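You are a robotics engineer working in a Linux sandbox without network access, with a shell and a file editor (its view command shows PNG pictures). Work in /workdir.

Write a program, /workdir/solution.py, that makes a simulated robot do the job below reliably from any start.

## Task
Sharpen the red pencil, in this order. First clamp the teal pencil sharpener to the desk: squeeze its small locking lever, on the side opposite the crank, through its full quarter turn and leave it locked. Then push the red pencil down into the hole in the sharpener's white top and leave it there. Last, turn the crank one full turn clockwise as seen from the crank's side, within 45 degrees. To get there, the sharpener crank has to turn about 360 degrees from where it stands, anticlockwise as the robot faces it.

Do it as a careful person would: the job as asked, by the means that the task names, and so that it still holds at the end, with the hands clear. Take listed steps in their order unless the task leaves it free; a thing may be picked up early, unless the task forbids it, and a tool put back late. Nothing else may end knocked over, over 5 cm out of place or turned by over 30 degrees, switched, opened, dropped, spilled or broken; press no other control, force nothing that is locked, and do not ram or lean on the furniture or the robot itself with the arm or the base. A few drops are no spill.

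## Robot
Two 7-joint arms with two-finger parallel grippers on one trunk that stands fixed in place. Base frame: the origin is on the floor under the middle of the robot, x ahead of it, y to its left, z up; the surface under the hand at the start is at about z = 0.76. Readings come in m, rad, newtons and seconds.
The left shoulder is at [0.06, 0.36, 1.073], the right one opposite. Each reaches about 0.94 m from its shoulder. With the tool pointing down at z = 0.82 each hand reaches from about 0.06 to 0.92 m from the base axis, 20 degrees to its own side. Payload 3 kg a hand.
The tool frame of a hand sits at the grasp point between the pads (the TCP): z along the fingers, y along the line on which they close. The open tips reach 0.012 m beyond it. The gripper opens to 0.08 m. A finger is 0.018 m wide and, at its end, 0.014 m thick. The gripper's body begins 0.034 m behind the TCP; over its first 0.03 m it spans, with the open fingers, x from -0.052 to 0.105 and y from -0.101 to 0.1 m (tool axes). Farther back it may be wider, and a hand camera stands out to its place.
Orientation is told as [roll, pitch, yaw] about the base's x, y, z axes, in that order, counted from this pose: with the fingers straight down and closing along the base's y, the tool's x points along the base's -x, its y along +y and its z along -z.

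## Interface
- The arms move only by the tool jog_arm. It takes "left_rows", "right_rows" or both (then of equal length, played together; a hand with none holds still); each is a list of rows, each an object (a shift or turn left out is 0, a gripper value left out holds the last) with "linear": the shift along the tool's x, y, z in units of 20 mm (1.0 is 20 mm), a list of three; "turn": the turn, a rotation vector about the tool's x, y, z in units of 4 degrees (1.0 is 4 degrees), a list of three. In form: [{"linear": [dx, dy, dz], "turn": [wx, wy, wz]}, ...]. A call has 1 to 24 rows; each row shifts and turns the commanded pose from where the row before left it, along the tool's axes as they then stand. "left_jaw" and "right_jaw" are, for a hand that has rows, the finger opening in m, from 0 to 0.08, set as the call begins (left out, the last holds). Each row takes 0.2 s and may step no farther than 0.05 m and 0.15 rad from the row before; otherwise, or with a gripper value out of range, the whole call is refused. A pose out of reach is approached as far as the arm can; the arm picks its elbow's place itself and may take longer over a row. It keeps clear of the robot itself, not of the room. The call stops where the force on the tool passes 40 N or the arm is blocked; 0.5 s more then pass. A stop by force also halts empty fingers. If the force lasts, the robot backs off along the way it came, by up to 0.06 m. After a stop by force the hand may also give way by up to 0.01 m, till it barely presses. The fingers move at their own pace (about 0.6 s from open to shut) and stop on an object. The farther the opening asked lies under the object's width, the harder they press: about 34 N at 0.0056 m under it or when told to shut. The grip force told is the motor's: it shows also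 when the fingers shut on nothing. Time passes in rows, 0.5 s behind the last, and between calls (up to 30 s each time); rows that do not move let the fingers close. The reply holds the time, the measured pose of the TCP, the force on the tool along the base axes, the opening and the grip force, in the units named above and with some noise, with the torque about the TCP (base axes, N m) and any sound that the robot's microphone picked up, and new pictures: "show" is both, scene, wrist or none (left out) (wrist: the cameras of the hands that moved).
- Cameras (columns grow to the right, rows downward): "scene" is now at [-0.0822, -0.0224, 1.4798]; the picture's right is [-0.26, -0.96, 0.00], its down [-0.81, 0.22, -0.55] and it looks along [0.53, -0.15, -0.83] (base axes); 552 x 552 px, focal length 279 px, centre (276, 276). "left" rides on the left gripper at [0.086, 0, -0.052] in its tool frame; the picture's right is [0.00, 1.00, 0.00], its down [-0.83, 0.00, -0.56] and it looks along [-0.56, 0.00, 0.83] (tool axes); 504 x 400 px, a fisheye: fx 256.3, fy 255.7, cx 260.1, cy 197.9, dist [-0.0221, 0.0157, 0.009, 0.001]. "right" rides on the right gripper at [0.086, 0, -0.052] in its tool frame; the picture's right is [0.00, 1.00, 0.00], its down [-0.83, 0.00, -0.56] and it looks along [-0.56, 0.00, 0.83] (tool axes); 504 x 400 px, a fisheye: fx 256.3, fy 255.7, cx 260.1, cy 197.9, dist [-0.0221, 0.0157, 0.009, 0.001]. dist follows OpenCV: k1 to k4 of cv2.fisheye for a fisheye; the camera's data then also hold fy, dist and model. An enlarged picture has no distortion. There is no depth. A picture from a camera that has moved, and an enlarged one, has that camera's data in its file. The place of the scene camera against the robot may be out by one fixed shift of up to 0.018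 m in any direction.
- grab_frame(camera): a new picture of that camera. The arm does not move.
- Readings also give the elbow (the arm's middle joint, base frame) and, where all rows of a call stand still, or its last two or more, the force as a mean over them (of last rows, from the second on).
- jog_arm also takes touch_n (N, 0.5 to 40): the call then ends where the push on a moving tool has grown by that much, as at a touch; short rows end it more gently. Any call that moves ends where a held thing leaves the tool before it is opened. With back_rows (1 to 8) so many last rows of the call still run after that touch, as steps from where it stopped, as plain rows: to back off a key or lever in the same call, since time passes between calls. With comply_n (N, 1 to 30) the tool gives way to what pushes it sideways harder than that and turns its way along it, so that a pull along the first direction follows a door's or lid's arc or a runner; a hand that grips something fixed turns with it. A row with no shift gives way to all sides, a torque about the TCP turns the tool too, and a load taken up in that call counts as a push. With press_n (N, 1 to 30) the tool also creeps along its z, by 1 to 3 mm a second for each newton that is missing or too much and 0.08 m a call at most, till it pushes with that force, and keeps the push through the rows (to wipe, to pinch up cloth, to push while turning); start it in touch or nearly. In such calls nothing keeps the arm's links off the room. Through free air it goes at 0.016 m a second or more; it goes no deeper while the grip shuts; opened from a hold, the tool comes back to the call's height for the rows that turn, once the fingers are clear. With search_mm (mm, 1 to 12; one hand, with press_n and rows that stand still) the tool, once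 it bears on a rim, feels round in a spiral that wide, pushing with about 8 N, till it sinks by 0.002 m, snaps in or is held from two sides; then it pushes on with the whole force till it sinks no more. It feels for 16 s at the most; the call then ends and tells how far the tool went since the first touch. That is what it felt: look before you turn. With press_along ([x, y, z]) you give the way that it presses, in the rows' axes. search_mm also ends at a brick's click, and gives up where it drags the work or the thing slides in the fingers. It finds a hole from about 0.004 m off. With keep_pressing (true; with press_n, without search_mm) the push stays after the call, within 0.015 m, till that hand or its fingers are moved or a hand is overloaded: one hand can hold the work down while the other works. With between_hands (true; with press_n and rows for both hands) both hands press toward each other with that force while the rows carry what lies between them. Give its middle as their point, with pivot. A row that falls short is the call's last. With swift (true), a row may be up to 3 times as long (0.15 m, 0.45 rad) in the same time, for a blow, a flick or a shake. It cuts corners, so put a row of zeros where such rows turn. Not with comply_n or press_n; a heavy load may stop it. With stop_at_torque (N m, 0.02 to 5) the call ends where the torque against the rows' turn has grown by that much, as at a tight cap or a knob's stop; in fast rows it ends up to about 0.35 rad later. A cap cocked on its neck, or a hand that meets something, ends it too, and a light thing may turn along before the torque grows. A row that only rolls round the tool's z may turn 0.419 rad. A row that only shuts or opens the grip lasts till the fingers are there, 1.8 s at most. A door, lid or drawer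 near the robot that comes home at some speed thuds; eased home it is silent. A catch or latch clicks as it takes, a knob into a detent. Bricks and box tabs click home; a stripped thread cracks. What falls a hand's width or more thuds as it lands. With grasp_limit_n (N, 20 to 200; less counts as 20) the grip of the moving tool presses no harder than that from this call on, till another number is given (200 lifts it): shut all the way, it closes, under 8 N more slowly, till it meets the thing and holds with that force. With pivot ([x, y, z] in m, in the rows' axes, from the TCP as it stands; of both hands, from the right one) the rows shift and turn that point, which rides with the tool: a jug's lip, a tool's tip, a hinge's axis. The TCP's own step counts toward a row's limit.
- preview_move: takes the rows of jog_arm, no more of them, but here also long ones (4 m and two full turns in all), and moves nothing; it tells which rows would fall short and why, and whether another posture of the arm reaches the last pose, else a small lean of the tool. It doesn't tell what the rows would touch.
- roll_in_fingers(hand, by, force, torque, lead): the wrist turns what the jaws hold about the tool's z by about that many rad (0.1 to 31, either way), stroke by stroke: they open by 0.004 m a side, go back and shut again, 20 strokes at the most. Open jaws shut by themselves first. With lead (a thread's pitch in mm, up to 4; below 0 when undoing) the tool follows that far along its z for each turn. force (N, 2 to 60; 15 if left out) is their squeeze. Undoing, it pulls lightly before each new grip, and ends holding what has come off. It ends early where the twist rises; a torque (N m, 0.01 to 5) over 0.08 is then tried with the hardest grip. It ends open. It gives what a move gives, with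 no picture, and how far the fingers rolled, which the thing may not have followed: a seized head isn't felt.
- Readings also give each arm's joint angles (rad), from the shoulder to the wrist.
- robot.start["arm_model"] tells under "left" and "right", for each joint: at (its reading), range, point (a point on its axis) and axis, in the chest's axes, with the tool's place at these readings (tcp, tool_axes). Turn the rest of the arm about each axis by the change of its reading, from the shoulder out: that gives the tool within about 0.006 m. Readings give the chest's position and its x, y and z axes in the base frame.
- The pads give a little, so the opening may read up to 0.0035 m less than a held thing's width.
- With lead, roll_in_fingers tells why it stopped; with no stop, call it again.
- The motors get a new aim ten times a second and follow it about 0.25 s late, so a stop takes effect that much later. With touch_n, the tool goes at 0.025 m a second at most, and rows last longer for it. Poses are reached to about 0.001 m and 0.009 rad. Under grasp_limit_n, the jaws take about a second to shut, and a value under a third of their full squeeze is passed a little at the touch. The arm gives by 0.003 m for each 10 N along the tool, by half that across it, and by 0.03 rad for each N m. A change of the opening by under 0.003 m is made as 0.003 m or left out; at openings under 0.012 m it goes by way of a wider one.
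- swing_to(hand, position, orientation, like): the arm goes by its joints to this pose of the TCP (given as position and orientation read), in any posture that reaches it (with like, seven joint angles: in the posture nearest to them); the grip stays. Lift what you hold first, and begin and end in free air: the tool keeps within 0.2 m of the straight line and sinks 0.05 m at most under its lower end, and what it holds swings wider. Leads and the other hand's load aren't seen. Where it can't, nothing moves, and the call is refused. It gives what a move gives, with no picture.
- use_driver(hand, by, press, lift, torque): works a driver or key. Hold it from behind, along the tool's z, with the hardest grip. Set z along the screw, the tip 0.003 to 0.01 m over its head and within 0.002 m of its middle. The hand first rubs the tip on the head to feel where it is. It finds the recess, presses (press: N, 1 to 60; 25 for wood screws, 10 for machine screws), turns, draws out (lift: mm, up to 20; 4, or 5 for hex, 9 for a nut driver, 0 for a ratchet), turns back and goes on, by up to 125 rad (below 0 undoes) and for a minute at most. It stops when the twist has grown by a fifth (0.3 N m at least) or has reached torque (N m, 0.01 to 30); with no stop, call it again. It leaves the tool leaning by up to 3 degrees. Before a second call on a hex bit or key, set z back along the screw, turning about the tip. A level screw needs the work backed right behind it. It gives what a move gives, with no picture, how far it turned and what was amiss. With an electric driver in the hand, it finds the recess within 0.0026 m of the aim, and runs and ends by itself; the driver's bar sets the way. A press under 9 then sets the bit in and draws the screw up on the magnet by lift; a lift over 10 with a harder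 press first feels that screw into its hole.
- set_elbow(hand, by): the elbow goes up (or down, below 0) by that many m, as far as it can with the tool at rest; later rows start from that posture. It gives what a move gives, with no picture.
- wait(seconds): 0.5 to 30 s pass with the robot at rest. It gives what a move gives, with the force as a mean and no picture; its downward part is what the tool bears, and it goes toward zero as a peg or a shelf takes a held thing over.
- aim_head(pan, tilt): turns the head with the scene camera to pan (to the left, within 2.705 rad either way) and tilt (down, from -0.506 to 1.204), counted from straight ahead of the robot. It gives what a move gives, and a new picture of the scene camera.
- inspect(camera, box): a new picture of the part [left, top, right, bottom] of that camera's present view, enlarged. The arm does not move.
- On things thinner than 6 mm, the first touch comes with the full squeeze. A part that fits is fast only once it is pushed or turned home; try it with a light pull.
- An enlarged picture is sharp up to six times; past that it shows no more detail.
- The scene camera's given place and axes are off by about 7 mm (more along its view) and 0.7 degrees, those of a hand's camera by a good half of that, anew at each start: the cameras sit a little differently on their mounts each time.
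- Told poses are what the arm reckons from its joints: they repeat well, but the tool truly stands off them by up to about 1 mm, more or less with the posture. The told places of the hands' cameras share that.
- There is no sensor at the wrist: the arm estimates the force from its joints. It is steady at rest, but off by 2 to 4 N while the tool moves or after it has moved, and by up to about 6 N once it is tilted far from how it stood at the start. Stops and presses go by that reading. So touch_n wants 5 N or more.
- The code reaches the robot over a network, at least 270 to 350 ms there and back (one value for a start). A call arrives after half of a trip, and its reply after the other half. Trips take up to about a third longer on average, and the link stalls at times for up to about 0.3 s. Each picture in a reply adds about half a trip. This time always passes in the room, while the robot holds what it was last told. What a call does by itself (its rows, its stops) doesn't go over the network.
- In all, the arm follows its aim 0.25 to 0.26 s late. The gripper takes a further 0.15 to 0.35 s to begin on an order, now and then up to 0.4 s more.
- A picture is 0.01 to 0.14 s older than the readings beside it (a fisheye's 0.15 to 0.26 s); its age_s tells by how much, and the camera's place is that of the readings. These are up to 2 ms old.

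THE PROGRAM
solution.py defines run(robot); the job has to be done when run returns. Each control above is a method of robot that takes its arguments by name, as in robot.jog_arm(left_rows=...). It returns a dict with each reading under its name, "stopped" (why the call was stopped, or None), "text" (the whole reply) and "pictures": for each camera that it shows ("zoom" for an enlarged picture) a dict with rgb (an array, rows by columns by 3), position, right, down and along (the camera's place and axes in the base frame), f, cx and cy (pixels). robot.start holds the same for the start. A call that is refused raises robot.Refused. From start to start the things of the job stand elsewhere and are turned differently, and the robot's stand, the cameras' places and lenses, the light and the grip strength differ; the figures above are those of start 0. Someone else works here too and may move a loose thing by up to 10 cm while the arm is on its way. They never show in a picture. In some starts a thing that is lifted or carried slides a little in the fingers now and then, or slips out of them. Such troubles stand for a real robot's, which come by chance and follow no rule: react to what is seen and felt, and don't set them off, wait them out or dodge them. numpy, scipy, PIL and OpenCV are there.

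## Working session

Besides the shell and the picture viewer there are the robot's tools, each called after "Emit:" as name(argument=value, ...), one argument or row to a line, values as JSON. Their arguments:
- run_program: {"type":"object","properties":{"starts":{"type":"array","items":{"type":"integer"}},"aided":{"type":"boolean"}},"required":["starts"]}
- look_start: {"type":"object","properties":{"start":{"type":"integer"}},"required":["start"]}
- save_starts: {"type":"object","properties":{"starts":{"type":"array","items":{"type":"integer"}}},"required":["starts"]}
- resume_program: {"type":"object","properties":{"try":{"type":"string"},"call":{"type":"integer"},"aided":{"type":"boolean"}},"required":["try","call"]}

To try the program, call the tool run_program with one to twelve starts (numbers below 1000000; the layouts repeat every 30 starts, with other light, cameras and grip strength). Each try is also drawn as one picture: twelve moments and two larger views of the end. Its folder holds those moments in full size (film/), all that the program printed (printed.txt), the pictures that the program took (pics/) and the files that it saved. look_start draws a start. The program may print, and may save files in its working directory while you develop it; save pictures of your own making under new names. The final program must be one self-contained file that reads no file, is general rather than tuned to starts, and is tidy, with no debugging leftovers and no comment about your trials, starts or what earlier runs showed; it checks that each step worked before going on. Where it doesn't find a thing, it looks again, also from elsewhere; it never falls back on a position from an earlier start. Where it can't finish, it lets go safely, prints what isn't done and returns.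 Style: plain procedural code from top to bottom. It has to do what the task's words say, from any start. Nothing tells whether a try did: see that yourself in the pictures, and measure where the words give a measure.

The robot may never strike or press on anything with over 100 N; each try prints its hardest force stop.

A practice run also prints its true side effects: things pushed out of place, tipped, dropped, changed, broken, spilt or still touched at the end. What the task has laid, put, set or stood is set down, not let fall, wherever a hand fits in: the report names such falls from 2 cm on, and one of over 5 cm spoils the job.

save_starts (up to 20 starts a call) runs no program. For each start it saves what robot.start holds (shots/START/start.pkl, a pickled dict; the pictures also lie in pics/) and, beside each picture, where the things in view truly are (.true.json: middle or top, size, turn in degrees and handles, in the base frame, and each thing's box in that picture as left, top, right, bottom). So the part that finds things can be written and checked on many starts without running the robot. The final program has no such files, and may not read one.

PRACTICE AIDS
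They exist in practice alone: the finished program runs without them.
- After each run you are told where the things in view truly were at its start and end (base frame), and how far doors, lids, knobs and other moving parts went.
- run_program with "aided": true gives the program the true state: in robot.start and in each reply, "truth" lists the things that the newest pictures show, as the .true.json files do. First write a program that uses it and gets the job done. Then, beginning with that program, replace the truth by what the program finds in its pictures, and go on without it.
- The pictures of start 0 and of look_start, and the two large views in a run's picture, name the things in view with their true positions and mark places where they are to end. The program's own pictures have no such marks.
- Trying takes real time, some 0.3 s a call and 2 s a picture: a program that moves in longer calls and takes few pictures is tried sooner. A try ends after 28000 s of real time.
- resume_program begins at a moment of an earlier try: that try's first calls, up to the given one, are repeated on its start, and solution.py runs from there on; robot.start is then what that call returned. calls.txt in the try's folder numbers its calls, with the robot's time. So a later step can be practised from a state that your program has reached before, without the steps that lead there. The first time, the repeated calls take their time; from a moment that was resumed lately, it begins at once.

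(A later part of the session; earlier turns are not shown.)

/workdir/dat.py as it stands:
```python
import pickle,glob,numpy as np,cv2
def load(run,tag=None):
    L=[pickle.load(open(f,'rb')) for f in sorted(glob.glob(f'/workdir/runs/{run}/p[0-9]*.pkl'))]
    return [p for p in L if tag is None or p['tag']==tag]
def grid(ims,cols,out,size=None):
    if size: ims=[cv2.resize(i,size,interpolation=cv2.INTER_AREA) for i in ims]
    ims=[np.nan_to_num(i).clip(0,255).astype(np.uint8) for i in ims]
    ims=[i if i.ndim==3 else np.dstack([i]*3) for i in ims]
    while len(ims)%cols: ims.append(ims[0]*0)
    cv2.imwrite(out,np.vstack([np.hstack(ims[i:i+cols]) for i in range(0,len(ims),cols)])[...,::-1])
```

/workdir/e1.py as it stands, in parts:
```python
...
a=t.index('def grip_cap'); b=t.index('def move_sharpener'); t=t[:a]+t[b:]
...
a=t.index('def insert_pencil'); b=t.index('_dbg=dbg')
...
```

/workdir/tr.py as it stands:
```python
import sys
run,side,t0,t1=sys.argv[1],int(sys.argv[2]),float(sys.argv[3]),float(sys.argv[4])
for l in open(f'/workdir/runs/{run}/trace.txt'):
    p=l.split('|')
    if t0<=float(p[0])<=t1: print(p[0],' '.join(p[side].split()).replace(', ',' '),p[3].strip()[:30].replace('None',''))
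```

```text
start 226: the program ran to its end; ended at 462 s after 209 calls; force stops 0; side effects: none; picture: runs/036_start226/film.png
truly, at the start (base frame, m): suction lever middle [0.606, -0.05, 0.803], turned to 0.0 degrees (shut 0.0, open 90.0); coloured pencil middle [0.328, -0.098, 0.763], turned 119.0 degrees; sharpener hole top [0.596, -0.006, 0.845], turned -167.0 degrees; sharpener crank middle [0.584, 0.045, 0.851], turned to 0.0 degrees (shut 0.0, open 360.0); rubber stamp middle [0.67, -0.32, 0.799], turned -78.0 degrees; pencil sharpener middle [0.596, -0.006, 0.82], turned -167.0 degrees; scribbled card middle [0.6, 0.21, 0.76], its own corners [[0.544, 0.259, 0.76], [0.583, 0.138, 0.76], [0.656, 0.161, 0.76], [0.617, 0.282, 0.76]], 100% lying open; reading record card middle [0.56, -0.395, 0.76], turned -90.0 degrees; dial middle [0.74, -0.21, 0.808], turned to 0.0 degrees (shut 0.0, open 355.0); ink pad middle [0.734, -0.42, 0.767], turned 0.0 degrees; reading timer middle [0.74, -0.21, 0.777], turned -90.0 degrees; the mystery of the old mill cover middle [0.462, 0.418, 0.804], turned to -0.0 degrees (shut 0.0, open 178.0); coin middle [0.68, -0.51, 0.761], turned 0.0 degrees; paperback book middle [0.462, 0.418, 0.799], turned -49.0 degrees; notepad middle [0.56, -0.54, 0.764], turned -88.0 degrees; hattie and the kite cover middle [0.46, 0.416, 0.794], turned to -0.0 degrees (shut 0.0, open 178.0)
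truly, at the end (base frame, m): suction lever middle [0.626, -0.045, 0.782], turned to 90.0 degrees (shut 0.0, open 90.0); coloured pencil middle [0.592, -0.003, 0.919], turned -39.0 degrees; sharpener hole top [0.596, -0.006, 0.845], turned -167.0 degrees; sharpener crank middle [0.587, 0.045, 0.85], turned to 352.8 degrees (shut 0.0, open 360.0); tied bunch of flowers middle [0.326, 0.608, 0.993], turned 0.0 degrees; the mystery of the old mill cover middle [0.462, 0.418, 0.804], turned to -0.0 degrees (shut 0.0, open 178.0); paperback book middle [0.462, 0.418, 0.799], turned -49.0 degrees; hattie and the kite cover middle [0.46, 0.416, 0.794], turned to -0.0 degrees (shut 0.0, open 178.0); paperback book middle [0.46, 0.416, 0.787], turned -49.0 degrees; paperback book middle [0.46, 0.416, 0.778], turned -49.0 degrees; puzzle club cover middle [0.459, 0.415, 0.775], turned to -0.0 degrees (shut 0.0, open 178.0); paperback book middle [0.459, 0.415, 0.772], turned -48.0 degrees; coloured pencil middle [0.45, -0.501, 0.763], turned 90.0 degrees; the lilac summer cover middle [0.458, 0.414, 0.769], turned to -0.0 degrees (shut 0.0, open 178.0); paperback book middle [0.457, 0.414, 0.764], turned -49.0 degrees; coloured pencil middle [0.38, -0.551, 0.763], turned 90.0 degrees
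truly, parts that move: suction lever turns from 0 (shut) to 90 (open) degrees: 0 at the start, 0 to 90 on the way, 90 at the end; sharpener crank turns from 0 (shut) to 360 (open) degrees: 0 at the start, 0 to 352.9 on the way, 352.8 at the end; dial turns from 0 (shut) to 355 (open) degrees: 0 at the start, 0 to 0 on the way, 0 at the end; the mystery of the old mill cover turns from 0 (shut) to 178 (open) degrees: -0 at the start, -0 to -0 on the way, -0 at the end; hattie and the kite cover turns from 0 (shut) to 178 (open) degrees: -0 at the start, -0 to -0 on the way, -0 at the end; puzzle club cover turns from 0 (shut) to 178 (open) degrees: -0 at the start, -0 to -0 on the way, -0 at the end; the lilac summer cover turns from 0 (shut) to 178 (open) degrees: -0 at the start, -0 to -0 on the way, -0 at the end; desk lamp switch slides from 0 (shut) to 2 (open) mm: -0 at the start, -0 to -0 on the way, -0 at the end
Done: the sharpener is clamped, the pencil is in and the crank has made its turn.

start 230: the program ran to its end; ended at 433 s after 206 calls; force stops 0; side effects: none; picture: runs/036_start230/film.png
truly, at the start (base frame, m): suction lever middle [0.695, 0.015, 0.803], turned to 0.0 degrees (shut 0.0, open 90.0); coloured pencil middle [0.313, -0.198, 0.763], turned -63.0 degrees; sharpener hole top [0.657, -0.009, 0.845], turned -57.0 degrees; sharpener crank middle [0.613, -0.037, 0.851], turned to 0.0 degrees (shut 0.0, open 360.0); scribbled card middle [0.65, 0.21, 0.76], its own corners [[0.594, 0.259, 0.76], [0.633, 0.138, 0.76], [0.706, 0.161, 0.76], [0.667, 0.282, 0.76]], 100% lying open; the mystery of the old mill cover middle [0.512, 0.418, 0.804], turned to -0.0 degrees (shut 0.0, open 178.0); paperback book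 middle [0.512, 0.418, 0.799], turned -49.0 degrees; hattie and the kite cover middle [0.51, 0.416, 0.794], turned to -0.0 degrees (shut 0.0, open 178.0); paperback book middle [0.51, 0.416, 0.787], turned -49.0 degrees; paperback book middle [0.51, 0.416, 0.778], turned -49.0 degrees; rubber stamp middle [0.72, -0.32, 0.799], turned -78.0 degrees; puzzle club cover middle [0.509, 0.415, 0.775], turned to -0.0 degrees (shut 0.0, open 178.0); paperback book middle [0.509, 0.415, 0.772], turned -48.0 degrees; the lilac summer cover middle [0.508, 0.414, 0.769], turned to -0.0 degrees (shut 0.0, open 178.0); paperback book middle [0.507, 0.414, 0.764], turned -49.0 degrees; pencil sharpener middle [0.657, -0.009, 0.82], turned -57.0 degrees
truly, at the end (base frame, m): suction lever middle [0.683, 0.033, 0.782], turned to 90.0 degrees (shut 0.0, open 90.0); coloured pencil middle [0.661, -0.012, 0.919], turned 139.0 degrees; sharpener hole top [0.657, -0.009, 0.845], turned -57.0 degrees; sharpener crank middle [0.611, -0.034, 0.85], turned to 349.7 degrees (shut 0.0, open 360.0); tied bunch of flowers middle [0.376, 0.608, 0.993], turned 0.0 degrees; the mystery of the old mill cover middle [0.512, 0.418, 0.804], turned to -0.0 degrees (shut 0.0, open 178.0); paperback book middle [0.512, 0.418, 0.799], turned -49.0 degrees; hattie and the kite cover middle [0.51, 0.416, 0.794], turned to -0.0 degrees (shut 0.0, open 178.0); paperback book middle [0.51, 0.416, 0.787], turned -49.0 degrees; paperback book middle [0.51, 0.416, 0.778], turned -49.0 degrees; puzzle club cover middle [0.509, 0.415, 0.775], turned to -0.0 degrees (shut 0.0, open 178.0); coloured pencil middle [0.43, -0.551, 0.763], turned 90.0 degrees; coloured pencil middle [0.5, -0.501, 0.763], turned 90.0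 degrees; paperback book middle [0.509, 0.415, 0.772], turned -48.0 degrees; the lilac summer cover middle [0.508, 0.414, 0.769], turned to -0.0 degrees (shut 0.0, open 178.0); paperback book middle [0.507, 0.414, 0.764], turned -49.0 degrees
truly, parts that move: suction lever turns from 0 (shut) to 90 (open) degrees: 0 at the start, 0 to 90 on the way, 90 at the end; sharpener crank turns from 0 (shut) to 360 (open) degrees: 0 at the start, 0 to 349.8 on the way, 349.7 at the end; the mystery of the old mill cover turns from 0 (shut) to 178 (open) degrees: -0 at the start, -0 to -0 on the way, -0 at the end; hattie and the kite cover turns from 0 (shut) to 178 (open) degrees: -0 at the start, -0 to -0 on the way, -0 at the end; puzzle club cover turns from 0 (shut) to 178 (open) degrees: -0 at the start, -0 to -0 on the way, -0 at the end; the lilac summer cover turns from 0 (shut) to 178 (open) degrees: -0 at the start, -0 to -0 on the way, -0 at the end; dial turns from 0 (shut) to 355 (open) degrees: 0 at the start, 0 to 0 on the way, 0 at the end; the secret orchard cover turns from 0 (shut) to 178 (open) degrees: -0 at the start, -0 to -0 on the way, -0 at the end
Done: the sharpener is clamped, the pencil is in and the crank has made its turn.

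start 232: the program ran to its end; ended at 453 s after 208 calls; force stops 0; side effects: none; picture: runs/036_start232/film.png
truly, at the start (base frame, m): suction lever middle [0.635, -0.026, 0.803], turned to 0.0 degrees (shut 0.0, open 90.0); coloured pencil middle [0.372, 0.054, 0.763], turned 36.0 degrees; sharpener hole top [0.605, -0.059, 0.845], turned -42.0 degrees; sharpener crank middle [0.57, -0.098, 0.851], turned to 0.0 degrees (shut 0.0, open 360.0); scribbled card middle [0.6, 0.21, 0.76], its own corners [[0.544, 0.259, 0.76], [0.583, 0.138, 0.76], [0.656, 0.161, 0.76], [0.617, 0.282, 0.76]], 100% lying open; pencil sharpener middle [0.605, -0.059, 0.82], turned -42.0 degrees; rubber stamp middle [0.67, -0.32, 0.799], turned -78.0 degrees; the mystery of the old mill cover middle [0.462, 0.418, 0.804], turned to -0.0 degrees (shut 0.0, open 178.0); shavings tray middle [0.597, -0.052, 0.789], turned -42.0 degrees; paperback book middle [0.462, 0.418, 0.799], turned -49.0 degrees; dial middle [0.74, -0.21, 0.808], turned to 0.0 degrees (shut 0.0, open 355.0); hattie and the kite cover middle [0.46, 0.416, 0.794], turned to -0.0 degrees (shut 0.0, open 178.0); reading record card middle [0.56, -0.395, 0.76], turned -90.0 degrees; paperback book middle [0.46, 0.416, 0.787], turned -49.0 degrees; paperback book middle [0.46, 0.416, 0.778], turned -49.0 degrees; puzzle club cover middle [0.459, 0.415, 0.775], turned to -0.0 degrees (shut 0.0, open 178.0)
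truly, at the end (base frame, m): suction lever middle [0.619, -0.011, 0.782], turned to 90.0 degrees (shut 0.0, open 90.0); coloured pencil middle [0.601, -0.063, 0.919], turned 44.0 degrees; sharpener hole top [0.605, -0.059, 0.845], turned -42.0 degrees; sharpener crank middle [0.568, -0.095, 0.85], turned to 351.2 degrees (shut 0.0, open 360.0); tied bunch of flowers middle [0.326, 0.608, 0.993], turned 0.0 degrees; the mystery of the old mill cover middle [0.462, 0.418, 0.804], turned to -0.0 degrees (shut 0.0, open 178.0); paperback book middle [0.462, 0.418, 0.799], turned -49.0 degrees; hattie and the kite cover middle [0.46, 0.416, 0.794], turned to -0.0 degrees (shut 0.0, open 178.0); paperback book middle [0.46, 0.416, 0.787], turned -49.0 degrees; paperback book middle [0.46, 0.416, 0.778], turned -49.0 degrees; puzzle club cover middle [0.459, 0.415, 0.775], turned to -0.0 degrees (shut 0.0, open 178.0); paperback book middle [0.459, 0.415, 0.772], turned -48.0 degrees; coloured pencil middle [0.45, -0.501, 0.763], turned 90.0 degrees; the lilac summer cover middle [0.458, 0.414, 0.769], turned to -0.0 degrees (shut 0.0, open 178.0); paperback book middle [0.457, 0.414, 0.764], turned -49.0 degrees; coloured pencil middle [0.38, -0.551, 0.763], turned 90.0 degrees
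truly, parts that move: suction lever turns from 0 (shut) to 90 (open) degrees: 0 at the start, 0 to 90 on the way, 90 at the end; sharpener crank turns from 0 (shut) to 360 (open) degrees: 0 at the start, 0 to 351.4 on the way, 351.2 at the end; the mystery of the old mill cover turns from 0 (shut) to 178 (open) degrees: -0 at the start, -0 to -0 on the way, -0 at the end; dial turns from 0 (shut) to 355 (open) degrees: 0 at the start, 0 to 0 on the way, 0 at the end; hattie and the kite cover turns from 0 (shut) to 178 (open) degrees: -0 at the start, -0 to -0 on the way, -0 at the end; puzzle club cover turns from 0 (shut) to 178 (open) degrees: -0 at the start, -0 to -0 on the way, -0 at the end; the lilac summer cover turns from 0 (shut) to 178 (open) degrees: -0 at the start, -0 to -0 on the way, -0 at the end; desk lamp switch slides from 0 (shut) to 2 (open) mm: -0 at the start, -0 to -0 on the way, -0 at the end
Done: the sharpener is clamped, the pencil is in and the crank has made its turn.

start 235: the program ran to its end; ended at 443 s after 209 calls; force stops 0; side effects: none; picture: runs/036_start235/film.png
truly, at the start (base frame, m): suction lever middle [0.643, -0.022, 0.803], turned to 0.0 degrees (shut 0.0, open 90.0); coloured pencil middle [0.365, 0.05, 0.763], turned -162.0 degrees; sharpener hole top [0.679, 0.005, 0.845], turned 126.0 degrees; sharpener crank middle [0.721, 0.036, 0.851], turned to 0.0 degrees (shut 0.0, open 360.0); scribbled card middle [0.65, 0.26, 0.76], its own corners [[0.594, 0.309, 0.76], [0.633, 0.188, 0.76], [0.706, 0.211, 0.76], [0.667, 0.332, 0.76]], 100% lying open; rubber stamp middle [0.72, -0.27, 0.799], turned -78.0 degrees; reading record card middle [0.61, -0.345, 0.76], turned -90.0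 degrees; the mystery of the old mill cover middle [0.512, 0.468, 0.804], turned to -0.0 degrees (shut 0.0, open 178.0); paperback book middle [0.512, 0.468, 0.799], turned -49.0 degrees; hattie and the kite cover middle [0.51, 0.466, 0.794], turned to -0.0 degrees (shut 0.0, open 178.0); paperback book middle [0.51, 0.466, 0.787], turned -49.0 degrees; paperback book middle [0.51, 0.466, 0.778], turned -49.0 degrees; puzzle club cover middle [0.509, 0.465, 0.775], turned to -0.0 degrees (shut 0.0, open 178.0); coloured pencil middle [0.5, -0.451, 0.763], turned 90.0 degrees; paperback book middle [0.509, 0.465, 0.772], turned -48.0 degrees; the lilac summer cover middle [0.508, 0.464, 0.769], turned to -0.0 degrees (shut 0.0, open 178.0)
truly, at the end (base frame, m): suction lever middle [0.656, -0.039, 0.782], turned to 90.0 degrees (shut 0.0, open 90.0); coloured pencil middle [0.68, 0.0, 0.919], turned 109.0 degrees; sharpener hole top [0.679, 0.005, 0.845], turned 127.0 degrees; sharpener crank middle [0.722, 0.035, 0.85], turned to 355.8 degrees (shut 0.0, open 360.0); coloured pencil middle [0.43, -0.501, 0.763], turned 90.0 degrees; tied bunch of flowers middle [0.376, 0.658, 0.993], turned 0.0 degrees; the mystery of the old mill cover middle [0.512, 0.468, 0.804], turned to -0.0 degrees (shut 0.0, open 178.0); coloured pencil middle [0.5, -0.451, 0.763], turned 90.0 degrees; paperback book middle [0.512, 0.468, 0.799], turned -49.0 degrees; hattie and the kite cover middle [0.51, 0.466, 0.794], turned to -0.0 degrees (shut 0.0, open 178.0); paperback book middle [0.51, 0.466, 0.787], turned -49.0 degrees; paperback book middle [0.51, 0.466, 0.778], turned -49.0 degrees; puzzle club cover middle [0.509, 0.465, 0.775], turned to -0.0 degrees (shut 0.0, open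 178.0); paperback book middle [0.509, 0.465, 0.772], turned -48.0 degrees; the lilac summer cover middle [0.508, 0.464, 0.769], turned to -0.0 degrees (shut 0.0, open 178.0); paperback book middle [0.507, 0.464, 0.764], turned -49.0 degrees
truly, parts that move: suction lever turns from 0 (shut) to 90 (open) degrees: 0 at the start, 0 to 90 on the way, 90 at the end; sharpener crank turns from 0 (shut) to 360 (open) degrees: 0 at the start, 0 to 355.9 on the way, 355.8 at the end; the mystery of the old mill cover turns from 0 (shut) to 178 (open) degrees: -0 at the start, -0 to -0 on the way, -0 at the end; hattie and the kite cover turns from 0 (shut) to 178 (open) degrees: -0 at the start, -0 to -0 on the way, -0 at the end; puzzle club cover turns from 0 (shut) to 178 (open) degrees: -0 at the start, -0 to -0 on the way, -0 at the end; the lilac summer cover turns from 0 (shut) to 178 (open) degrees: -0 at the start, -0 to -0 on the way, -0 at the end; dial turns from 0 (shut) to 355 (open) degrees: 0 at the start, 0 to 0 on the way, 0 at the end; desk lamp switch slides from 0 (shut) to 2 (open) mm: -0 at the start, -0 to -0 on the way, -0 at the end
Done: the sharpener is clamped, the pencil is in and the crank has made its turn.

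start 222: the program ran to its end; ended at 445 s after 205 calls; force stops 0; side effects: none; picture: runs/036_start222/film.png
truly, at the start (base frame, m): suction lever middle [0.626, 0.111, 0.803], turned to 0.0 degrees (shut 0.0, open 90.0); coloured pencil middle [0.418, -0.258, 0.763], turned -29.0 degrees; sharpener hole top [0.59, 0.085, 0.845], turned -54.0 degrees; sharpener crank middle [0.548, 0.054, 0.851], turned to 0.0 degrees (shut 0.0, open 360.0); the mystery of the old mill cover middle [0.462, 0.468, 0.804], turned to -0.0 degrees (shut 0.0, open 178.0); paperback book middle [0.462, 0.468, 0.799], turned -49.0 degrees; hattie and the kite cover middle [0.46, 0.466, 0.794], turned to -0.0 degrees (shut 0.0, open 178.0); rubber stamp middle [0.67, -0.27, 0.799], turned -78.0 degrees; paperback book middle [0.46, 0.466, 0.787], turned -49.0 degrees; dial middle [0.74, -0.16, 0.808], turned to 0.0 degrees (shut 0.0, open 355.0); paperback book middle [0.46, 0.466, 0.778], turned -49.0 degrees; puzzle club cover middle [0.459, 0.465, 0.775], turned to -0.0 degrees (shut 0.0, open 178.0); paperback book middle [0.459, 0.465, 0.772], turned -48.0 degrees; the lilac summer cover middle [0.458, 0.464, 0.769], turned to -0.0 degrees (shut 0.0, open 178.0); paperback book middle [0.457, 0.464, 0.764], turned -49.0 degrees; reading timer middle [0.74, -0.16, 0.777], turned -90.0 degrees
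truly, at the end (base frame, m): suction lever middle [0.613, 0.128, 0.782], turned to 90.0 degrees (shut 0.0, open 90.0); coloured pencil middle [0.592, 0.08, 0.919], turned 116.0 degrees; sharpener hole top [0.59, 0.085, 0.845], turned -53.0 degrees; sharpener crank middle [0.545, 0.058, 0.85], turned to 345.7 degrees (shut 0.0, open 360.0); the mystery of the old mill cover middle [0.462, 0.468, 0.804], turned to -0.0 degrees (shut 0.0, open 178.0); coloured pencil middle [0.45, -0.451, 0.763], turned 90.0 degrees; paperback book middle [0.462, 0.468, 0.799], turned -49.0 degrees; coloured pencil middle [0.38, -0.501, 0.763], turned 90.0 degrees; hattie and the kite cover middle [0.46, 0.466, 0.794], turned to -0.0 degrees (shut 0.0, open 178.0); tied bunch of flowers middle [0.326, 0.658, 0.993], turned 0.0 degrees; paperback book middle [0.46, 0.466, 0.787], turned -49.0 degrees; paperback book middle [0.46, 0.466, 0.778], turned -49.0 degrees; puzzle club cover middle [0.459, 0.465, 0.775], turned to -0.0 degrees (shut 0.0, open 178.0); paperback book middle [0.459, 0.465, 0.772], turned -48.0 degrees; the lilac summer cover middle [0.458, 0.464, 0.769], turned to -0.0 degrees (shut 0.0, open 178.0); paperback book middle [0.457, 0.464, 0.764], turned -49.0 degrees
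truly, parts that move: suction lever turns from 0 (shut) to 90 (open) degrees: 0 at the start, 0 to 90 on the way, 90 at the end; sharpener crank turns from 0 (shut) to 360 (open) degrees: 0 at the start, -0.8 to 345.9 on the way, 345.7 at the end; the mystery of the old mill cover turns from 0 (shut) to 178 (open) degrees: -0 at the start, -0 to -0 on the way, -0 at the end; hattie and the kite cover turns from 0 (shut) to 178 (open) degrees: -0 at the start, -0 to -0 on the way, -0 at the end; dial turns from 0 (shut) to 355 (open) degrees: 0 at the start, 0 to 0 on the way, 0 at the end; puzzle club cover turns from 0 (shut) to 178 (open) degrees: -0 at the start, -0 to -0 on the way, -0 at the end; the lilac summer cover turns from 0 (shut) to 178 (open) degrees: -0 at the start, -0 to -0 on the way, -0 at the end; winding key turns from 0 (shut) to 1440 (open) degrees: -0 at the start, -0 to -0 on the way, -0 at the end
Done: the sharpener is clamped, the pencil is in and the crank has made its turn.

start 229: the program ran to its end; ended at 497 s after 233 calls; force stops 0; side effects: none; picture: runs/036_start229/film.png
truly, at the start (base frame, m): suction lever middle [0.595, 0.18, 0.803], turned to 0.0 degrees (shut 0.0, open 90.0); coloured pencil middle [0.326, -0.134, 0.763], turned -145.0 degrees; sharpener hole top [0.636, 0.163, 0.845], turned 68.0 degrees; sharpener crank middle [0.684, 0.143, 0.851], turned to 0.0 degrees (shut 0.0, open 360.0); pencil sharpener middle [0.636, 0.163, 0.82], turned 68.0 degrees; scribbled card middle [0.6, 0.31, 0.76], its own corners [[0.544, 0.359, 0.76], [0.583, 0.238, 0.76], [0.656, 0.261, 0.76], [0.617, 0.382, 0.76]], 100% lying open; shavings tray middle [0.632, 0.153, 0.789], turned 68.0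 degrees; the mystery of the old mill cover middle [0.462, 0.518, 0.804], turned to -0.0 degrees (shut 0.0, open 178.0); paperback book middle [0.462, 0.518, 0.799], turned -49.0 degrees; hattie and the kite cover middle [0.46, 0.516, 0.794], turned to -0.0 degrees (shut 0.0, open 178.0); paperback book middle [0.46, 0.516, 0.787], turned -49.0 degrees; paperback book middle [0.46, 0.516, 0.778], turned -49.0 degrees; puzzle club cover middle [0.459, 0.515, 0.775], turned to -0.0 degrees (shut 0.0, open 178.0); paperback book middle [0.459, 0.515, 0.772], turned -48.0 degrees; the lilac summer cover middle [0.458, 0.514, 0.769], turned to -0.0 degrees (shut 0.0, open 178.0); paperback book middle [0.457, 0.514, 0.764], turned -49.0 degrees
truly, at the end (base frame, m): suction lever middle [0.587, 0.16, 0.782], turned to 90.0 degrees (shut 0.0, open 90.0); coloured pencil middle [0.634, 0.169, 0.918], turned -68.0 degrees; sharpener hole top [0.636, 0.163, 0.845], turned 68.0 degrees; sharpener crank middle [0.685, 0.144, 0.851], turned to 361.2 degrees (shut 0.0, open 360.0); coloured pencil middle [0.38, -0.451, 0.763], turned 90.0 degrees; coloured pencil middle [0.45, -0.401, 0.763], turned 90.0 degrees; the mystery of the old mill cover middle [0.462, 0.518, 0.804], turned to -0.0 degrees (shut 0.0, open 178.0); paperback book middle [0.462, 0.518, 0.799], turned -49.0 degrees; hattie and the kite cover middle [0.46, 0.516, 0.794], turned to -0.0 degrees (shut 0.0, open 178.0); paperback book middle [0.46, 0.516, 0.787], turned -49.0 degrees; notepad middle [0.56, -0.44, 0.764], turned -88.0 degrees; paperback book middle [0.46, 0.516, 0.778], turned -49.0 degrees; felt board eraser middle [0.555, -0.56, 0.776], turned 8.0 degrees; paperback book middle [0.459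, 0.515, 0.772], turned -48.0 degrees; the lilac summer cover middle [0.458, 0.514, 0.769], turned to -0.0 degrees (shut 0.0, open 178.0); paperback book middle [0.457, 0.514, 0.764], turned -49.0 degrees
truly, parts that move: suction lever turns from 0 (shut) to 90 (open) degrees: 0 at the start, 0 to 90 on the way, 90 at the end; sharpener crank turns from 0 (shut) to 360 (open) degrees: 0 at the start, 0 to 361.2 on the way, 361.2 at the end; the mystery of the old mill cover turns from 0 (shut) to 178 (open) degrees: -0 at the start, -0 to -0 on the way, -0 at the end; hattie and the kite cover turns from 0 (shut) to 178 (open) degrees: -0 at the start, -0 to -0 on the way, -0 at the end; puzzle club cover turns from 0 (shut) to 178 (open) degrees: -0 at the start, -0 to -0 on the way, -0 at the end; the lilac summer cover turns from 0 (shut) to 178 (open) degrees: -0 at the start, -0 to -0 on the way, -0 at the end; dial turns from 0 (shut) to 355 (open) degrees: 0 at the start, 0 to 0 on the way, 0 at the end; winding key turns from 0 (shut) to 1440 (open) degrees: -0 at the start, -0 to -0 on the way, -0 at the end
Setback: the left arm was stopped on its way: stopped in row 4 (left hand): the held thing left the tool; the commanded pose is now the measured one
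Done: the sharpener is clamped, the pencil is in and the crank has made its turn.
```

```bash
cd /workdir && sed -E 's/np.float64//g' runs/036_start225/dbg.txt | cut -c1-200 | head -90
```

```text
27 park left [0.01 0.06 0.11 0.16 0.21 0.26]
51 park right [0.01 0.06 0.11 0.16 0.21 0.26]
54 spot [602.62 122.72] [0.82 0.83 0.8  0.   0.7  0.73]
70 park left [0.02 0.06 0.13 0.78 0.3  0.26]
84 park right [0.03 0.14 0.12 0.27 2.3  0.25]
89 swing right [ 0.41 -0.85 -0.48  2.61 -0.36  1.34  0.16]
91 measured [605.35 126.94] err  lever 0 crank -1.487 q [0.86 0.9  0.9  0.83 0.82 0.84] [] [-3.25  2.14 -1.58 -2.97  0.85 -2.19]
91 places [0.12]
91 lever 1.103 right 0 z[-0.47 -0.17 -0.87] yaw-0
108 arrived left [0.31 0.57 0.04 1.55 0.15 1.52 0.3 ] off 0.01469 [ 0.24 -0.55  0.31]
108 stayed 0.73192894 [0.39 0.43 0.08]
110 stayed 0.7143985 [0.61 0.58 0.15]
112 push 1.372 lim0.4 deskB0.3 arm0.6 z[ 0.79 -0.   -0.62] yaw160 [ 0.58  0.9   0.57  1.55 -1.55  1.25 -0.92]
120 arrived right [ 0.62  0.88  0.51  1.55 -1.51  1.22 -0.92] off 0.05799 [0.07 0.37 0.01]
120 stayed 0.77845025 [ 0.58 -1.68  0.82]
123 free [0.3, -0.5, 0.0] [0.35 0.94]
126 holding 0.004275 [-4.0, -0.4, 29.2] []
131 pushed 3.2 [-0.9, 2.2, 4.9] [-2.05  2.23  1.52] [-3.6, -0.6, 28.7]
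131 press 1.7 1.52
132 press 1.6 0.42
133 press 1.9 -0.88
134 press 1.9 -2.18
135 press 2.6 -2.28
136 press 3.6 -3.08
138 press 7.1 -3.18
139 press 8.8 -3.28
140 press 10.5 -3.58
141 press 11.4 -3.88
142 press 15.1 -4.08
143 press 14.8 -4.48
144 press 16.2 -5.38
144 pressed True [-6.2, -1.8, 19.4] [-3.45  2.93 -5.38] []
149 park right [0.46 1.54 0.66 1.13 0.85 3.33]
160 park left [0.01 0.06 0.11 0.16 0.21 0.26]
172 park left [0.02 0.06 0.12 0.76 0.31 0.26]
186 park right [0.03 0.12 0.12 0.26 2.88 0.25]
191 swing right [ 0.36 -0.84 -0.45  2.61 -0.33  1.33  0.13]
193 measured [605.28 126.78] err  lever 89.32 crank -2.35 q [0.86 0.91 0.9  0.83 0.8  0.85] [] [-3.01  1.91 -1.9  -2.98  0.89 -1.74]
193 nudge left 0.7656 z[-0.09 -0.49 -0.87] yaw-120
205 arrived left [ 0.58  0.54 -0.46  1.82  0.78  1.2  -2.38] off 0.03978 [ 0.11  0.07 -0.49]
209 nudged -0.41 1.716
210 nudged -0.3737 2.827
211 nudged -0.5467 4.38
212 nudged 1.048 5.597
213 nudged 4.009 5.956
214 nudged 6.1 6.28
215 nudged 7.967 6.503
219 park left [0.01 0.06 0.11 0.16 0.21 0.26]
224 guess scene [ 325.   -234.75]
230 close right 0 50.154507 [ 328.98 -229.18] [(130.0, (129.5)), -50.15450668334961]
230 park right [   1.23    1.1    11.97 1715.58  381.04    1.31]
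233 pick left -0.04 0.06869  | 0
233 pick right -0.04 3.205  | 0.4306
233 pick left 0.04 0.06935 j30.2 | 1.635
233 pick right 0.04 0.8168  | 0.3178
243 arrived left [ 1.11  0.57 -0.03  1.8   0.02  0.77 -1.85] off 0.04951 [ 0.29  0.23 -0.5 ]
243 hover [ 327.14 -229.43] [(138.5, (138.0)), -5.305046081542969]
246 hover [ 324.19 -231.  ] [(144.5, (144.00000000000003)), -0.732874870300293]
249 down [ 0.4   0.69 -0.3 ]
253 picked 0.0065
255 insert 0  z[ 0. -1. -0.] yaw70
265 arrived left [ 0.24  0.56 -0.27  1.81  1.43  1.91  0.74] off 0.006517 [ 0.14  0.46 -0.1 ]
265 over hole scene 0.84500265 [ -9.06 -12.19 -11.51] 95 135
265 held scene [605.93 128.63 988.01   1.01] model [605.43 127.25 983.9    0.01]
268 over hole scene 0.8407894 [ -9.06 -12.2  -11.51] 94.5 135
268 held scene [605.07 125.91 964.75   0.14] model [605.29 126.51 963.38   0.09]
273 stopped left stopped in row 14 (left hand): the force on the tool changed by as much as was asked; the commanded pose now lies on the row's line, as far along as the tool got [3.6, -0.5, -1.2]
273 in 0.03413 [3.6, -0.5, -1.2] []
275 in 0.03423 [3.2, -0.1, 10.4] []
280 park left [0.01 0.06 0.11 0.17 0.22 0.26]
285 over hole scene 0.8189447 [ -9.05 -12.07 -11.48] 119 118.5
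285 stands [ 0.1  -0.53 -2.29] 0.1152 []
285 crank left False 0.007977 
297 arrived left [ 0.67  0.8  -0.05  1.42 -0.76  1.36 -2.5 ] off 0.009964 [-0.08  0.26 -1.12]
299 stopped left stopped in row 3 (left hand): the force on the tool changed by as much as was asked; the commanded pose now lies on the row's line, as far along as the tool got [-1.4, -0.4, 4.7]
299 SETBACK the left arm was stopped on its way: stopped in row 3 (left hand): the force on the tool changed by as much as was asked; the commanded pose now lies on the row's line, as far along as the
301 park left [5.29 0.07 5.78 4.28 0.21 0.3 ]
319 park left [0.02 0.06 0.12 0.74 0.31 0.26]
333 park right [0.03 0.13 0.12 0.26 2.69 0.25]
339 swing right [ 0.4  -0.84 -0.47  2.6  -0.35  1.34  0.15]
340 measured [585.61 129.63] err  lever 37.39 crank 17.71 q [-0.95 -0.73 -0.46 -0.73 -0.55 -0.12] [] [ -10.25  -17.4     3.66 -122.06   10.18  189.23]
367 park left [0.01 0.06 0.11 0.16 0.2  0.26]
392 park right [0.01 0.06 0.11 0.16 0.21 0.26]
395 spot [676.4  -24.15] [-0.23 -0.17  0.03  0.09 -0.2   0.33]
395 spot [672.59  -1.47] [-0.3  -0.36 -0.05  0.12 -0.12  0.41]
395 spot [611.87 -61.37] [-0.34 -0.56  0.06 -0.59 -0.73 -0.53]
395 spot [676.67 -23.78] [-0.23 -0.2  -0.    0.1  -0.2   0.34]
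395 spot [642.13 -69.18] [-0.4  -0.39  0.04 -0.29 -0.47 -0.27]
423 park left [0.   0.05 0.1  0.15 0.2  0.25]
447 park right [0.01 0.06 0.11 0.16 0.21 0.26]
```

```bash
cd /workdir && sed -E 's/np.float64//g' runs/036_start236/dbg.txt | sed -n '/guess/,$p' | grep -v " park " | cut -c1-200 | head -60
```

```text
223 guess scene [ 319.   -251.25]
228 close right 0 47.250145 [ 325.85 -247.13] [(134.5, (134.0)), 47.250144958496094]
232 pick left -0.04 76.54  | 2
232 pick right -0.04 576.8  | 0.9826
232 pick left 0.04 0.4607  | 2
232 pick right 0.04 20.76  | 2.013
232 pick left -0.025 11.13  | 2
232 pick right -0.025 320.9  | 0.9249
232 pick left 0.025 0.3181  | 2.001
232 pick right 0.025 7.292  | 2.016
232 pick left -0.058 48.55  | 2
232 pick right -0.058 960.6  | 1.148
232 pick left 0.058 0.5334  | 2
232 pick right 0.058 81.99  | 2.011
232 pick left -0.01 8.418  | 2.031
232 pick right -0.01 135.2  | 0.9479
232 pick left 0.01 0.178  | 2.026
232 pick right 0.01 18.17  | 2.043
232 pick left 0.02 101.6  | 2.522
232 pick right 0.02 1.445  | 1.51
232 pick left -0.02 0.1242  | 2.48
232 pick right -0.02 13.58  | 2.474
249 arrived left [ 0.77  0.74  0.52  1.6  -0.43  0.91 -0.43] off 0.02717 [-0.01  0.24  0.5 ]
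249 hover [ 325.62 -246.59] [(133.5, (133.0)), 11.777420043945312]
252 hover None [(99.0, (98.5)), 0.0]
252 SETBACK the pencil is no longer where it was
260 over hole scene 0.9105973 [-1.04  5.66 -0.78] 55.5 55
268 over hole left 0.8719188 [0.19 0.09 0.21] 85 134
268 stands [ 0.6   2.31 44.39] 0.1329 []
275 over hole left 0.83738273 [ 0.49 -0.26  0.59] 32 102.5
275 guess scene [ 268.   -252.75]
287 guess left [421.   417.75]
291 close left 0 0 None [(90.5, (113.5)), 0.0]
295 close left 50 0 None [(90.5, (113.5)), (116.0, (115.5)), 0.0]
299 close left 95 0 None [(90.5, (113.5)), (116.0, (115.5)), (0.0, 0), 0.0]
304 close left -40 0 None [(90.5, (113.5)), (116.0, (115.5)), (0.0, 0), (151.5, (165.0)), 0.0]
316 guess right [368.5  495.75]
319 close left 0 0 None [(145.5, (164.5)), 0.0]
322 close left -40 0 None [(145.5, (164.5)), (61.5, (150.0)), 0.0]
326 guess scene [ 757.   -311.25]
332 close right 0 0 None [(0.0, 0), 0.0]
336 close right 50 0 None [(0.0, 0), (5.0, (4.5000000000000036)), 0.0]
339 close right 95 0 None [(0.0, 0), (5.0, (4.5000000000000036)), (47.0, (46.5)), 0.0]
345 close right -40 0 None [(0.0, 0), (5.0, (4.5000000000000036)), (47.0, (46.5)), (7.0, (6.500000000000003)), 0.0]
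358 guess left [769.   440.25]
363 close left 0 0 None [(49.0, (88.5)), 0.0]
368 close left 50 0 None [(49.0, (88.5)), (49.5, (89.0)), 0.0]
371 close left 95 0 None [(49.0, (88.5)), (49.5, (89.0)), (49.5, (89.0)), 0.0]
377 close left -40 0 None [(49.0, (88.5)), (49.5, (89.0)), (49.5, (89.0)), (50.0, (89.0)), 0.0]
390 guess right [ 791.5  -434.25]
395 close right 0 0 None [(0.0, 0), 0.0]
400 close right 50 0 None [(0.0, 0), (7.0, (6.499999999999999)), 0.0]
403 close right 95 0 None [(0.0, 0), (7.0, (6.499999999999999)), (0.0, 0), 0.0]
409 close right -40 0 None [(0.0, 0), (7.0, (6.499999999999999)), (0.0, 0), (6.5, (6.000000000000005)), 0.0]
415 SETBACK the red pencil is not to be seen
415 over hole scene 0.9115811 [-1.08  5.69 -0.83] 57 56.5
423 over hole left 0.8949079 [0.33 0.24 0.43] 83 82.5
423 stands [  0.38 -40.72  42.62] 0.08113 []
431 over hole left 0.83165246 [0.59 0.01 0.37] 47.5 105
431 guess scene [ 268.   -252.75]
```

View /workdir/runs/036_start225/film.png

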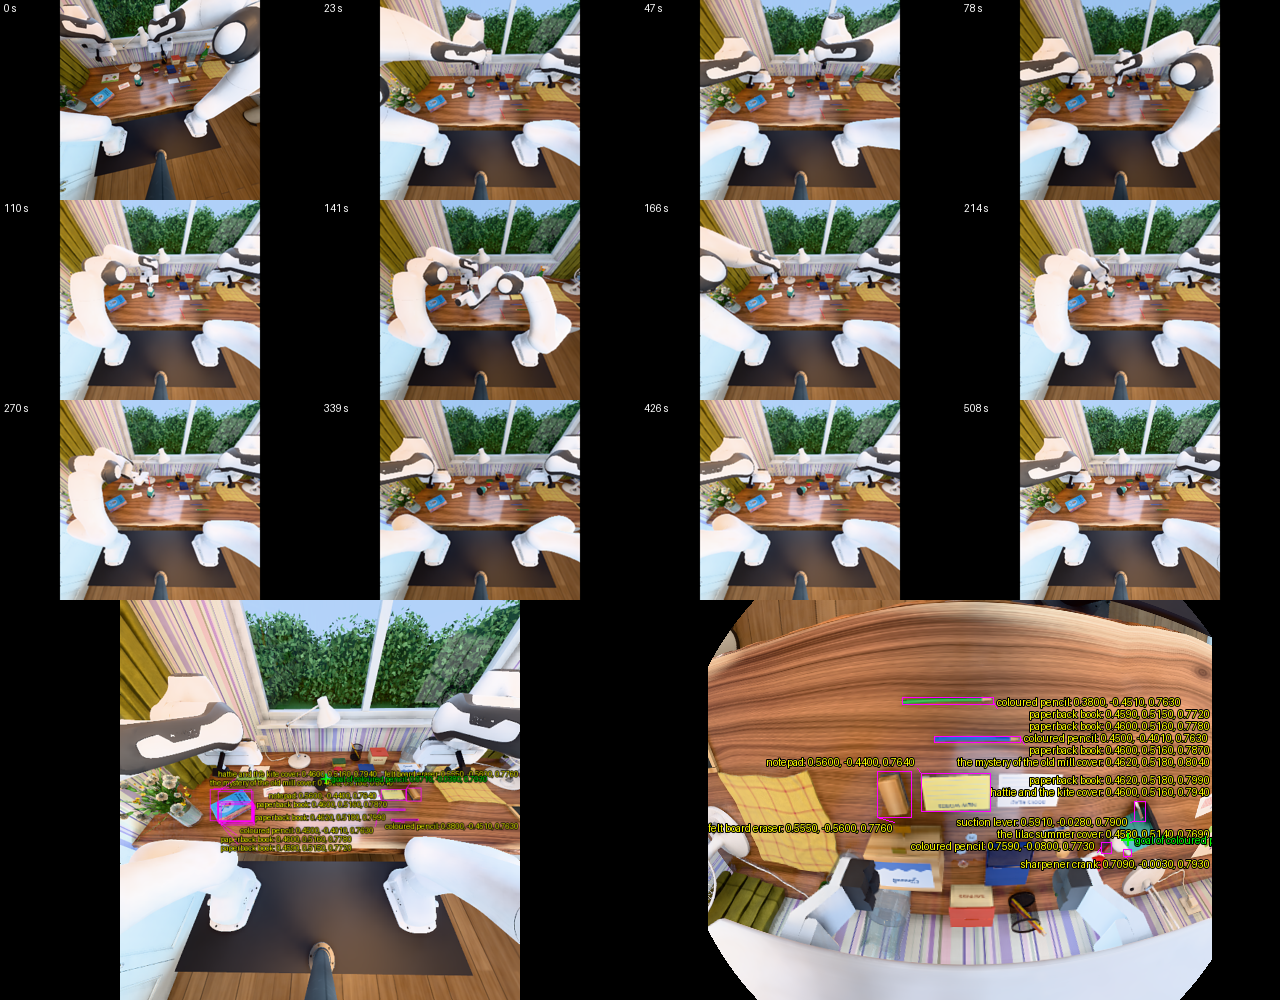

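```bash
cd /workdir && python tr.py 036_start225 1 270 320 | cut -c1-200; ls runs/036_start225/film; python -c "
from dat import *
L=[p for p in load('036_start225') if 264<p['time']<325]
print([(p['camera'],p['tag'],round(p['time'])) for p in L])
grid([p['rgb'] for p in L[:6]],3,'/tmp/a.png',(500,500))
"; grep -n "" runs/036_start225/calls.txt | sed -n '125,150p' | cut -c1-160
```

```text
273.2  [608.1 134.1 954.5] [15.4 89. 85.4] F[3.6 -0.5 -1.2] T[-0.41 0.08 -0.03] w0.0065 J[0.251 0.684 -0.271 1.782 1.421 1.883 0.646] stopped in row 14 (left hand):
275.3  [607.8 133.6 954.4] [-1.6 89.2 68.4] F[3.2 -0.1 10.4] T[-0.53 -0.01 -0.09] w0.0065 J[0.25 0.686 -0.269 1.78 1.422 1.883 0.641] 
278.0  [607.7 133.7 954.4] [-1.5 89.2 68.5] F[3.1 -0.7 -1.6] T[-0.54 0.01 -0.05] w0.0305 J[0.248 0.684 -0.267 1.782 1.421 1.881 0.641] 
280.4  [628.2 190.1 949.7] [-0.7 89.3 69.3] F[3.7 -0.9 -1.2] T[-0.34 -0.08 -0.13] w0.0305 J[0.157 0.754 -0.286 1.679 1.372 1.965 0.648] 
285.4  [ 380.8 310.9 1121.4] [ 0.5 0.2 -0.1] F[0.8 0.1 0.2] T[-0.03 0.18 0.27] w0.0305 J[0.34 -0.757 -0.152 2.609 -0.115 1.29 0.262] 
292.8  [600.8 135.6 989.3] [ -26.1 25.5 -155.3] F[-2.1 -0.6 1.8] T[0.21 -0.21 0.04] w0.0302 J[0.63 0.3 -0.075 1.915 -0.63 1.192 -1.731] 
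295.2  [671.1 69.2 961.1] [-48.4 -1.8 162.1] F[-1.9 -0.8 1.8] T[-0.15 -0.37 -0.05] w0.0305 J[0.688 0.7 -0.052 1.408 -0.75 1.447 -2.567] 
297.3  [671. 71.2 888.1] [-48.3 -2.1 162.2] F[-0.1 0.1 3.3] T[-0.2 -0.27 0.2] w0.0305 J[0.674 0.803 -0.049 1.415 -0.761 1.365 -2.498] 
298.9  [671.6 75.1 886.5] [-47.4 -2.2 162. ] F[-1.4 -0.4 4.7] T[-0.28 0.0 0.05] w0.0305 J[0.661 0.794 -0.044 1.431 -0.757 1.347 -2.503] stopped in row 3 (left hand): 
301.3  [658.4 32.1 925.2] [-48. -1.9 162.1] F[-0.6 0.1 1.4] T[-0.25 -0.25 0.0] w0.0305 J[0.717 0.794 -0.024 1.33 -0.737 1.47 -2.519] 
307.1  [ 469. 228.3 1067.3] [ 10.3 10.9 -61.1] F[-0.3 -0.3 0.7] T[0.05 -0.11 0.33] w0.0305 J[0.6 -0.335 -0.18 2.431 -0.353 1.11 -0.482] 
309.9  [ 379.9 309.2 1120.8] [0.1 0. 0.1] F[0.0 -0.4 1.0] T[0.02 -0.12 0.33] w0.0305 J[0.342 -0.763 -0.152 2.616 -0.11 1.283 0.265] 
313.4  [584.7 243.5 997. ] [ 0. -10.7 -80.3] F[0.0 -0.1 -0.5] T[-0.21 0.01 0.24] w0.0799 J[0.719 0.038 -0.543 2.25 0.271 0.813 -1.405] 
316.3  [522.2 209.5 997.1] [ 0.2 -10.8 -44.7] F[0.7 0.4 0.6] T[-0.17 0.19 0.34] w0.0799 J[0.709 -0.166 -0.412 2.503 0.031 0.623 -0.506] 
319.1  [487.8 137. 997.4] [ 0. -10.8 -5.1] F[0.0 0.0 0.2] T[0.05 -0.15 0.16] w0.0799 J[0.648 -0.166 -0.155 2.515 -0.169 0.623 0.532] 
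00_0s.png
01_23s.png
02_47s.png
03_78s.png
04_110s.png
05_141s.png
06_166s.png
07_214s.png
08_270s.png
09_339s.png
10_426s.png
11_508s.png
[('scene', 'hole', 265), ('scene', 'hole', 268), ('scene', 'hole', 285), ('left', 'sharp', 313), ('left', 'sharp', 316), ('left', 'sharp', 319)]
125:125 248.8 s jog_arm
126:126 251.2 s jog_arm
127:127 252.9 s jog_arm
128:128 254.7 s jog_arm
129:129 260.8 s jog_arm
130:130 263.3 s jog_arm
131:131 265.4 s jog_arm
132:132 265.7 s inspect
133:133 267.7 s jog_arm
134:134 268.1 s inspect
135:135 269.5 s jog_arm
136:136 273.2 s jog_arm
137:137 275.3 s jog_arm
138:138 278.0 s jog_arm
139:139 280.4 s jog_arm
140:140 285.4 s jog_arm
141:141 285.7 s inspect
142:142 292.8 s jog_arm
143:143 295.2 s jog_arm
144:144 297.3 s jog_arm
145:145 298.9 s jog_arm
146:146 301.3 s jog_arm
147:147 307.1 s jog_arm
148:148 309.9 s jog_arm
149:149 313.4 s jog_arm
150:150 313.8 s inspect
```

View /tmp/a.png

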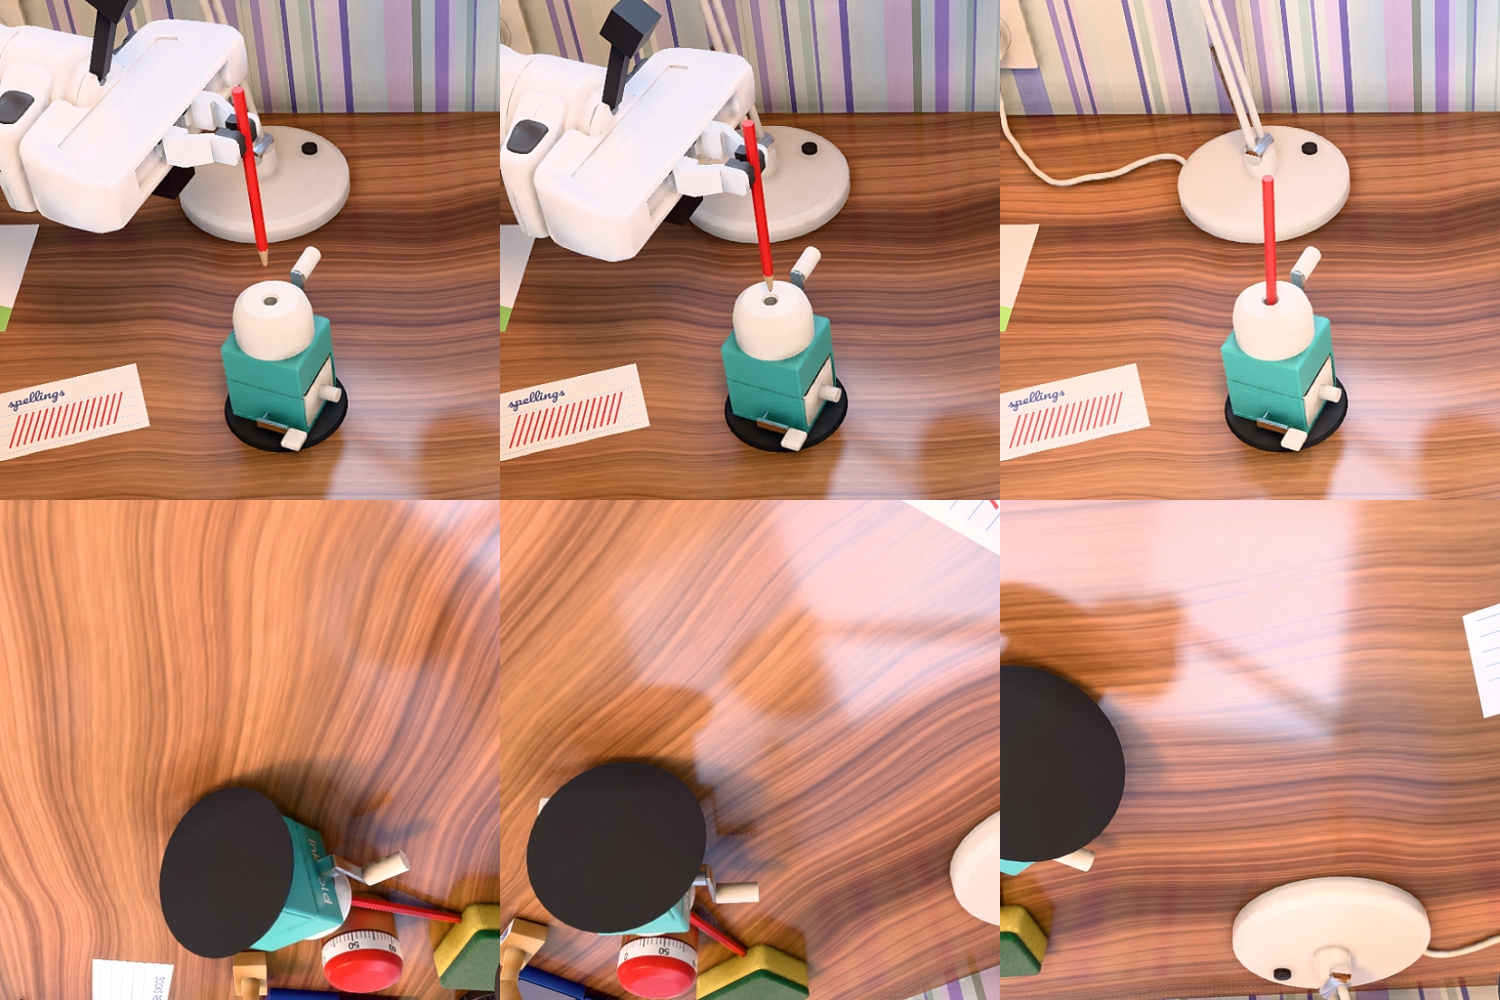

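```bash
cd /workdir && cat > solution.py <<'E'
def run(robot):
    robot.inspect(camera="scene", box=[170, 150, 350, 330])
E
```

```text
(no output)
```

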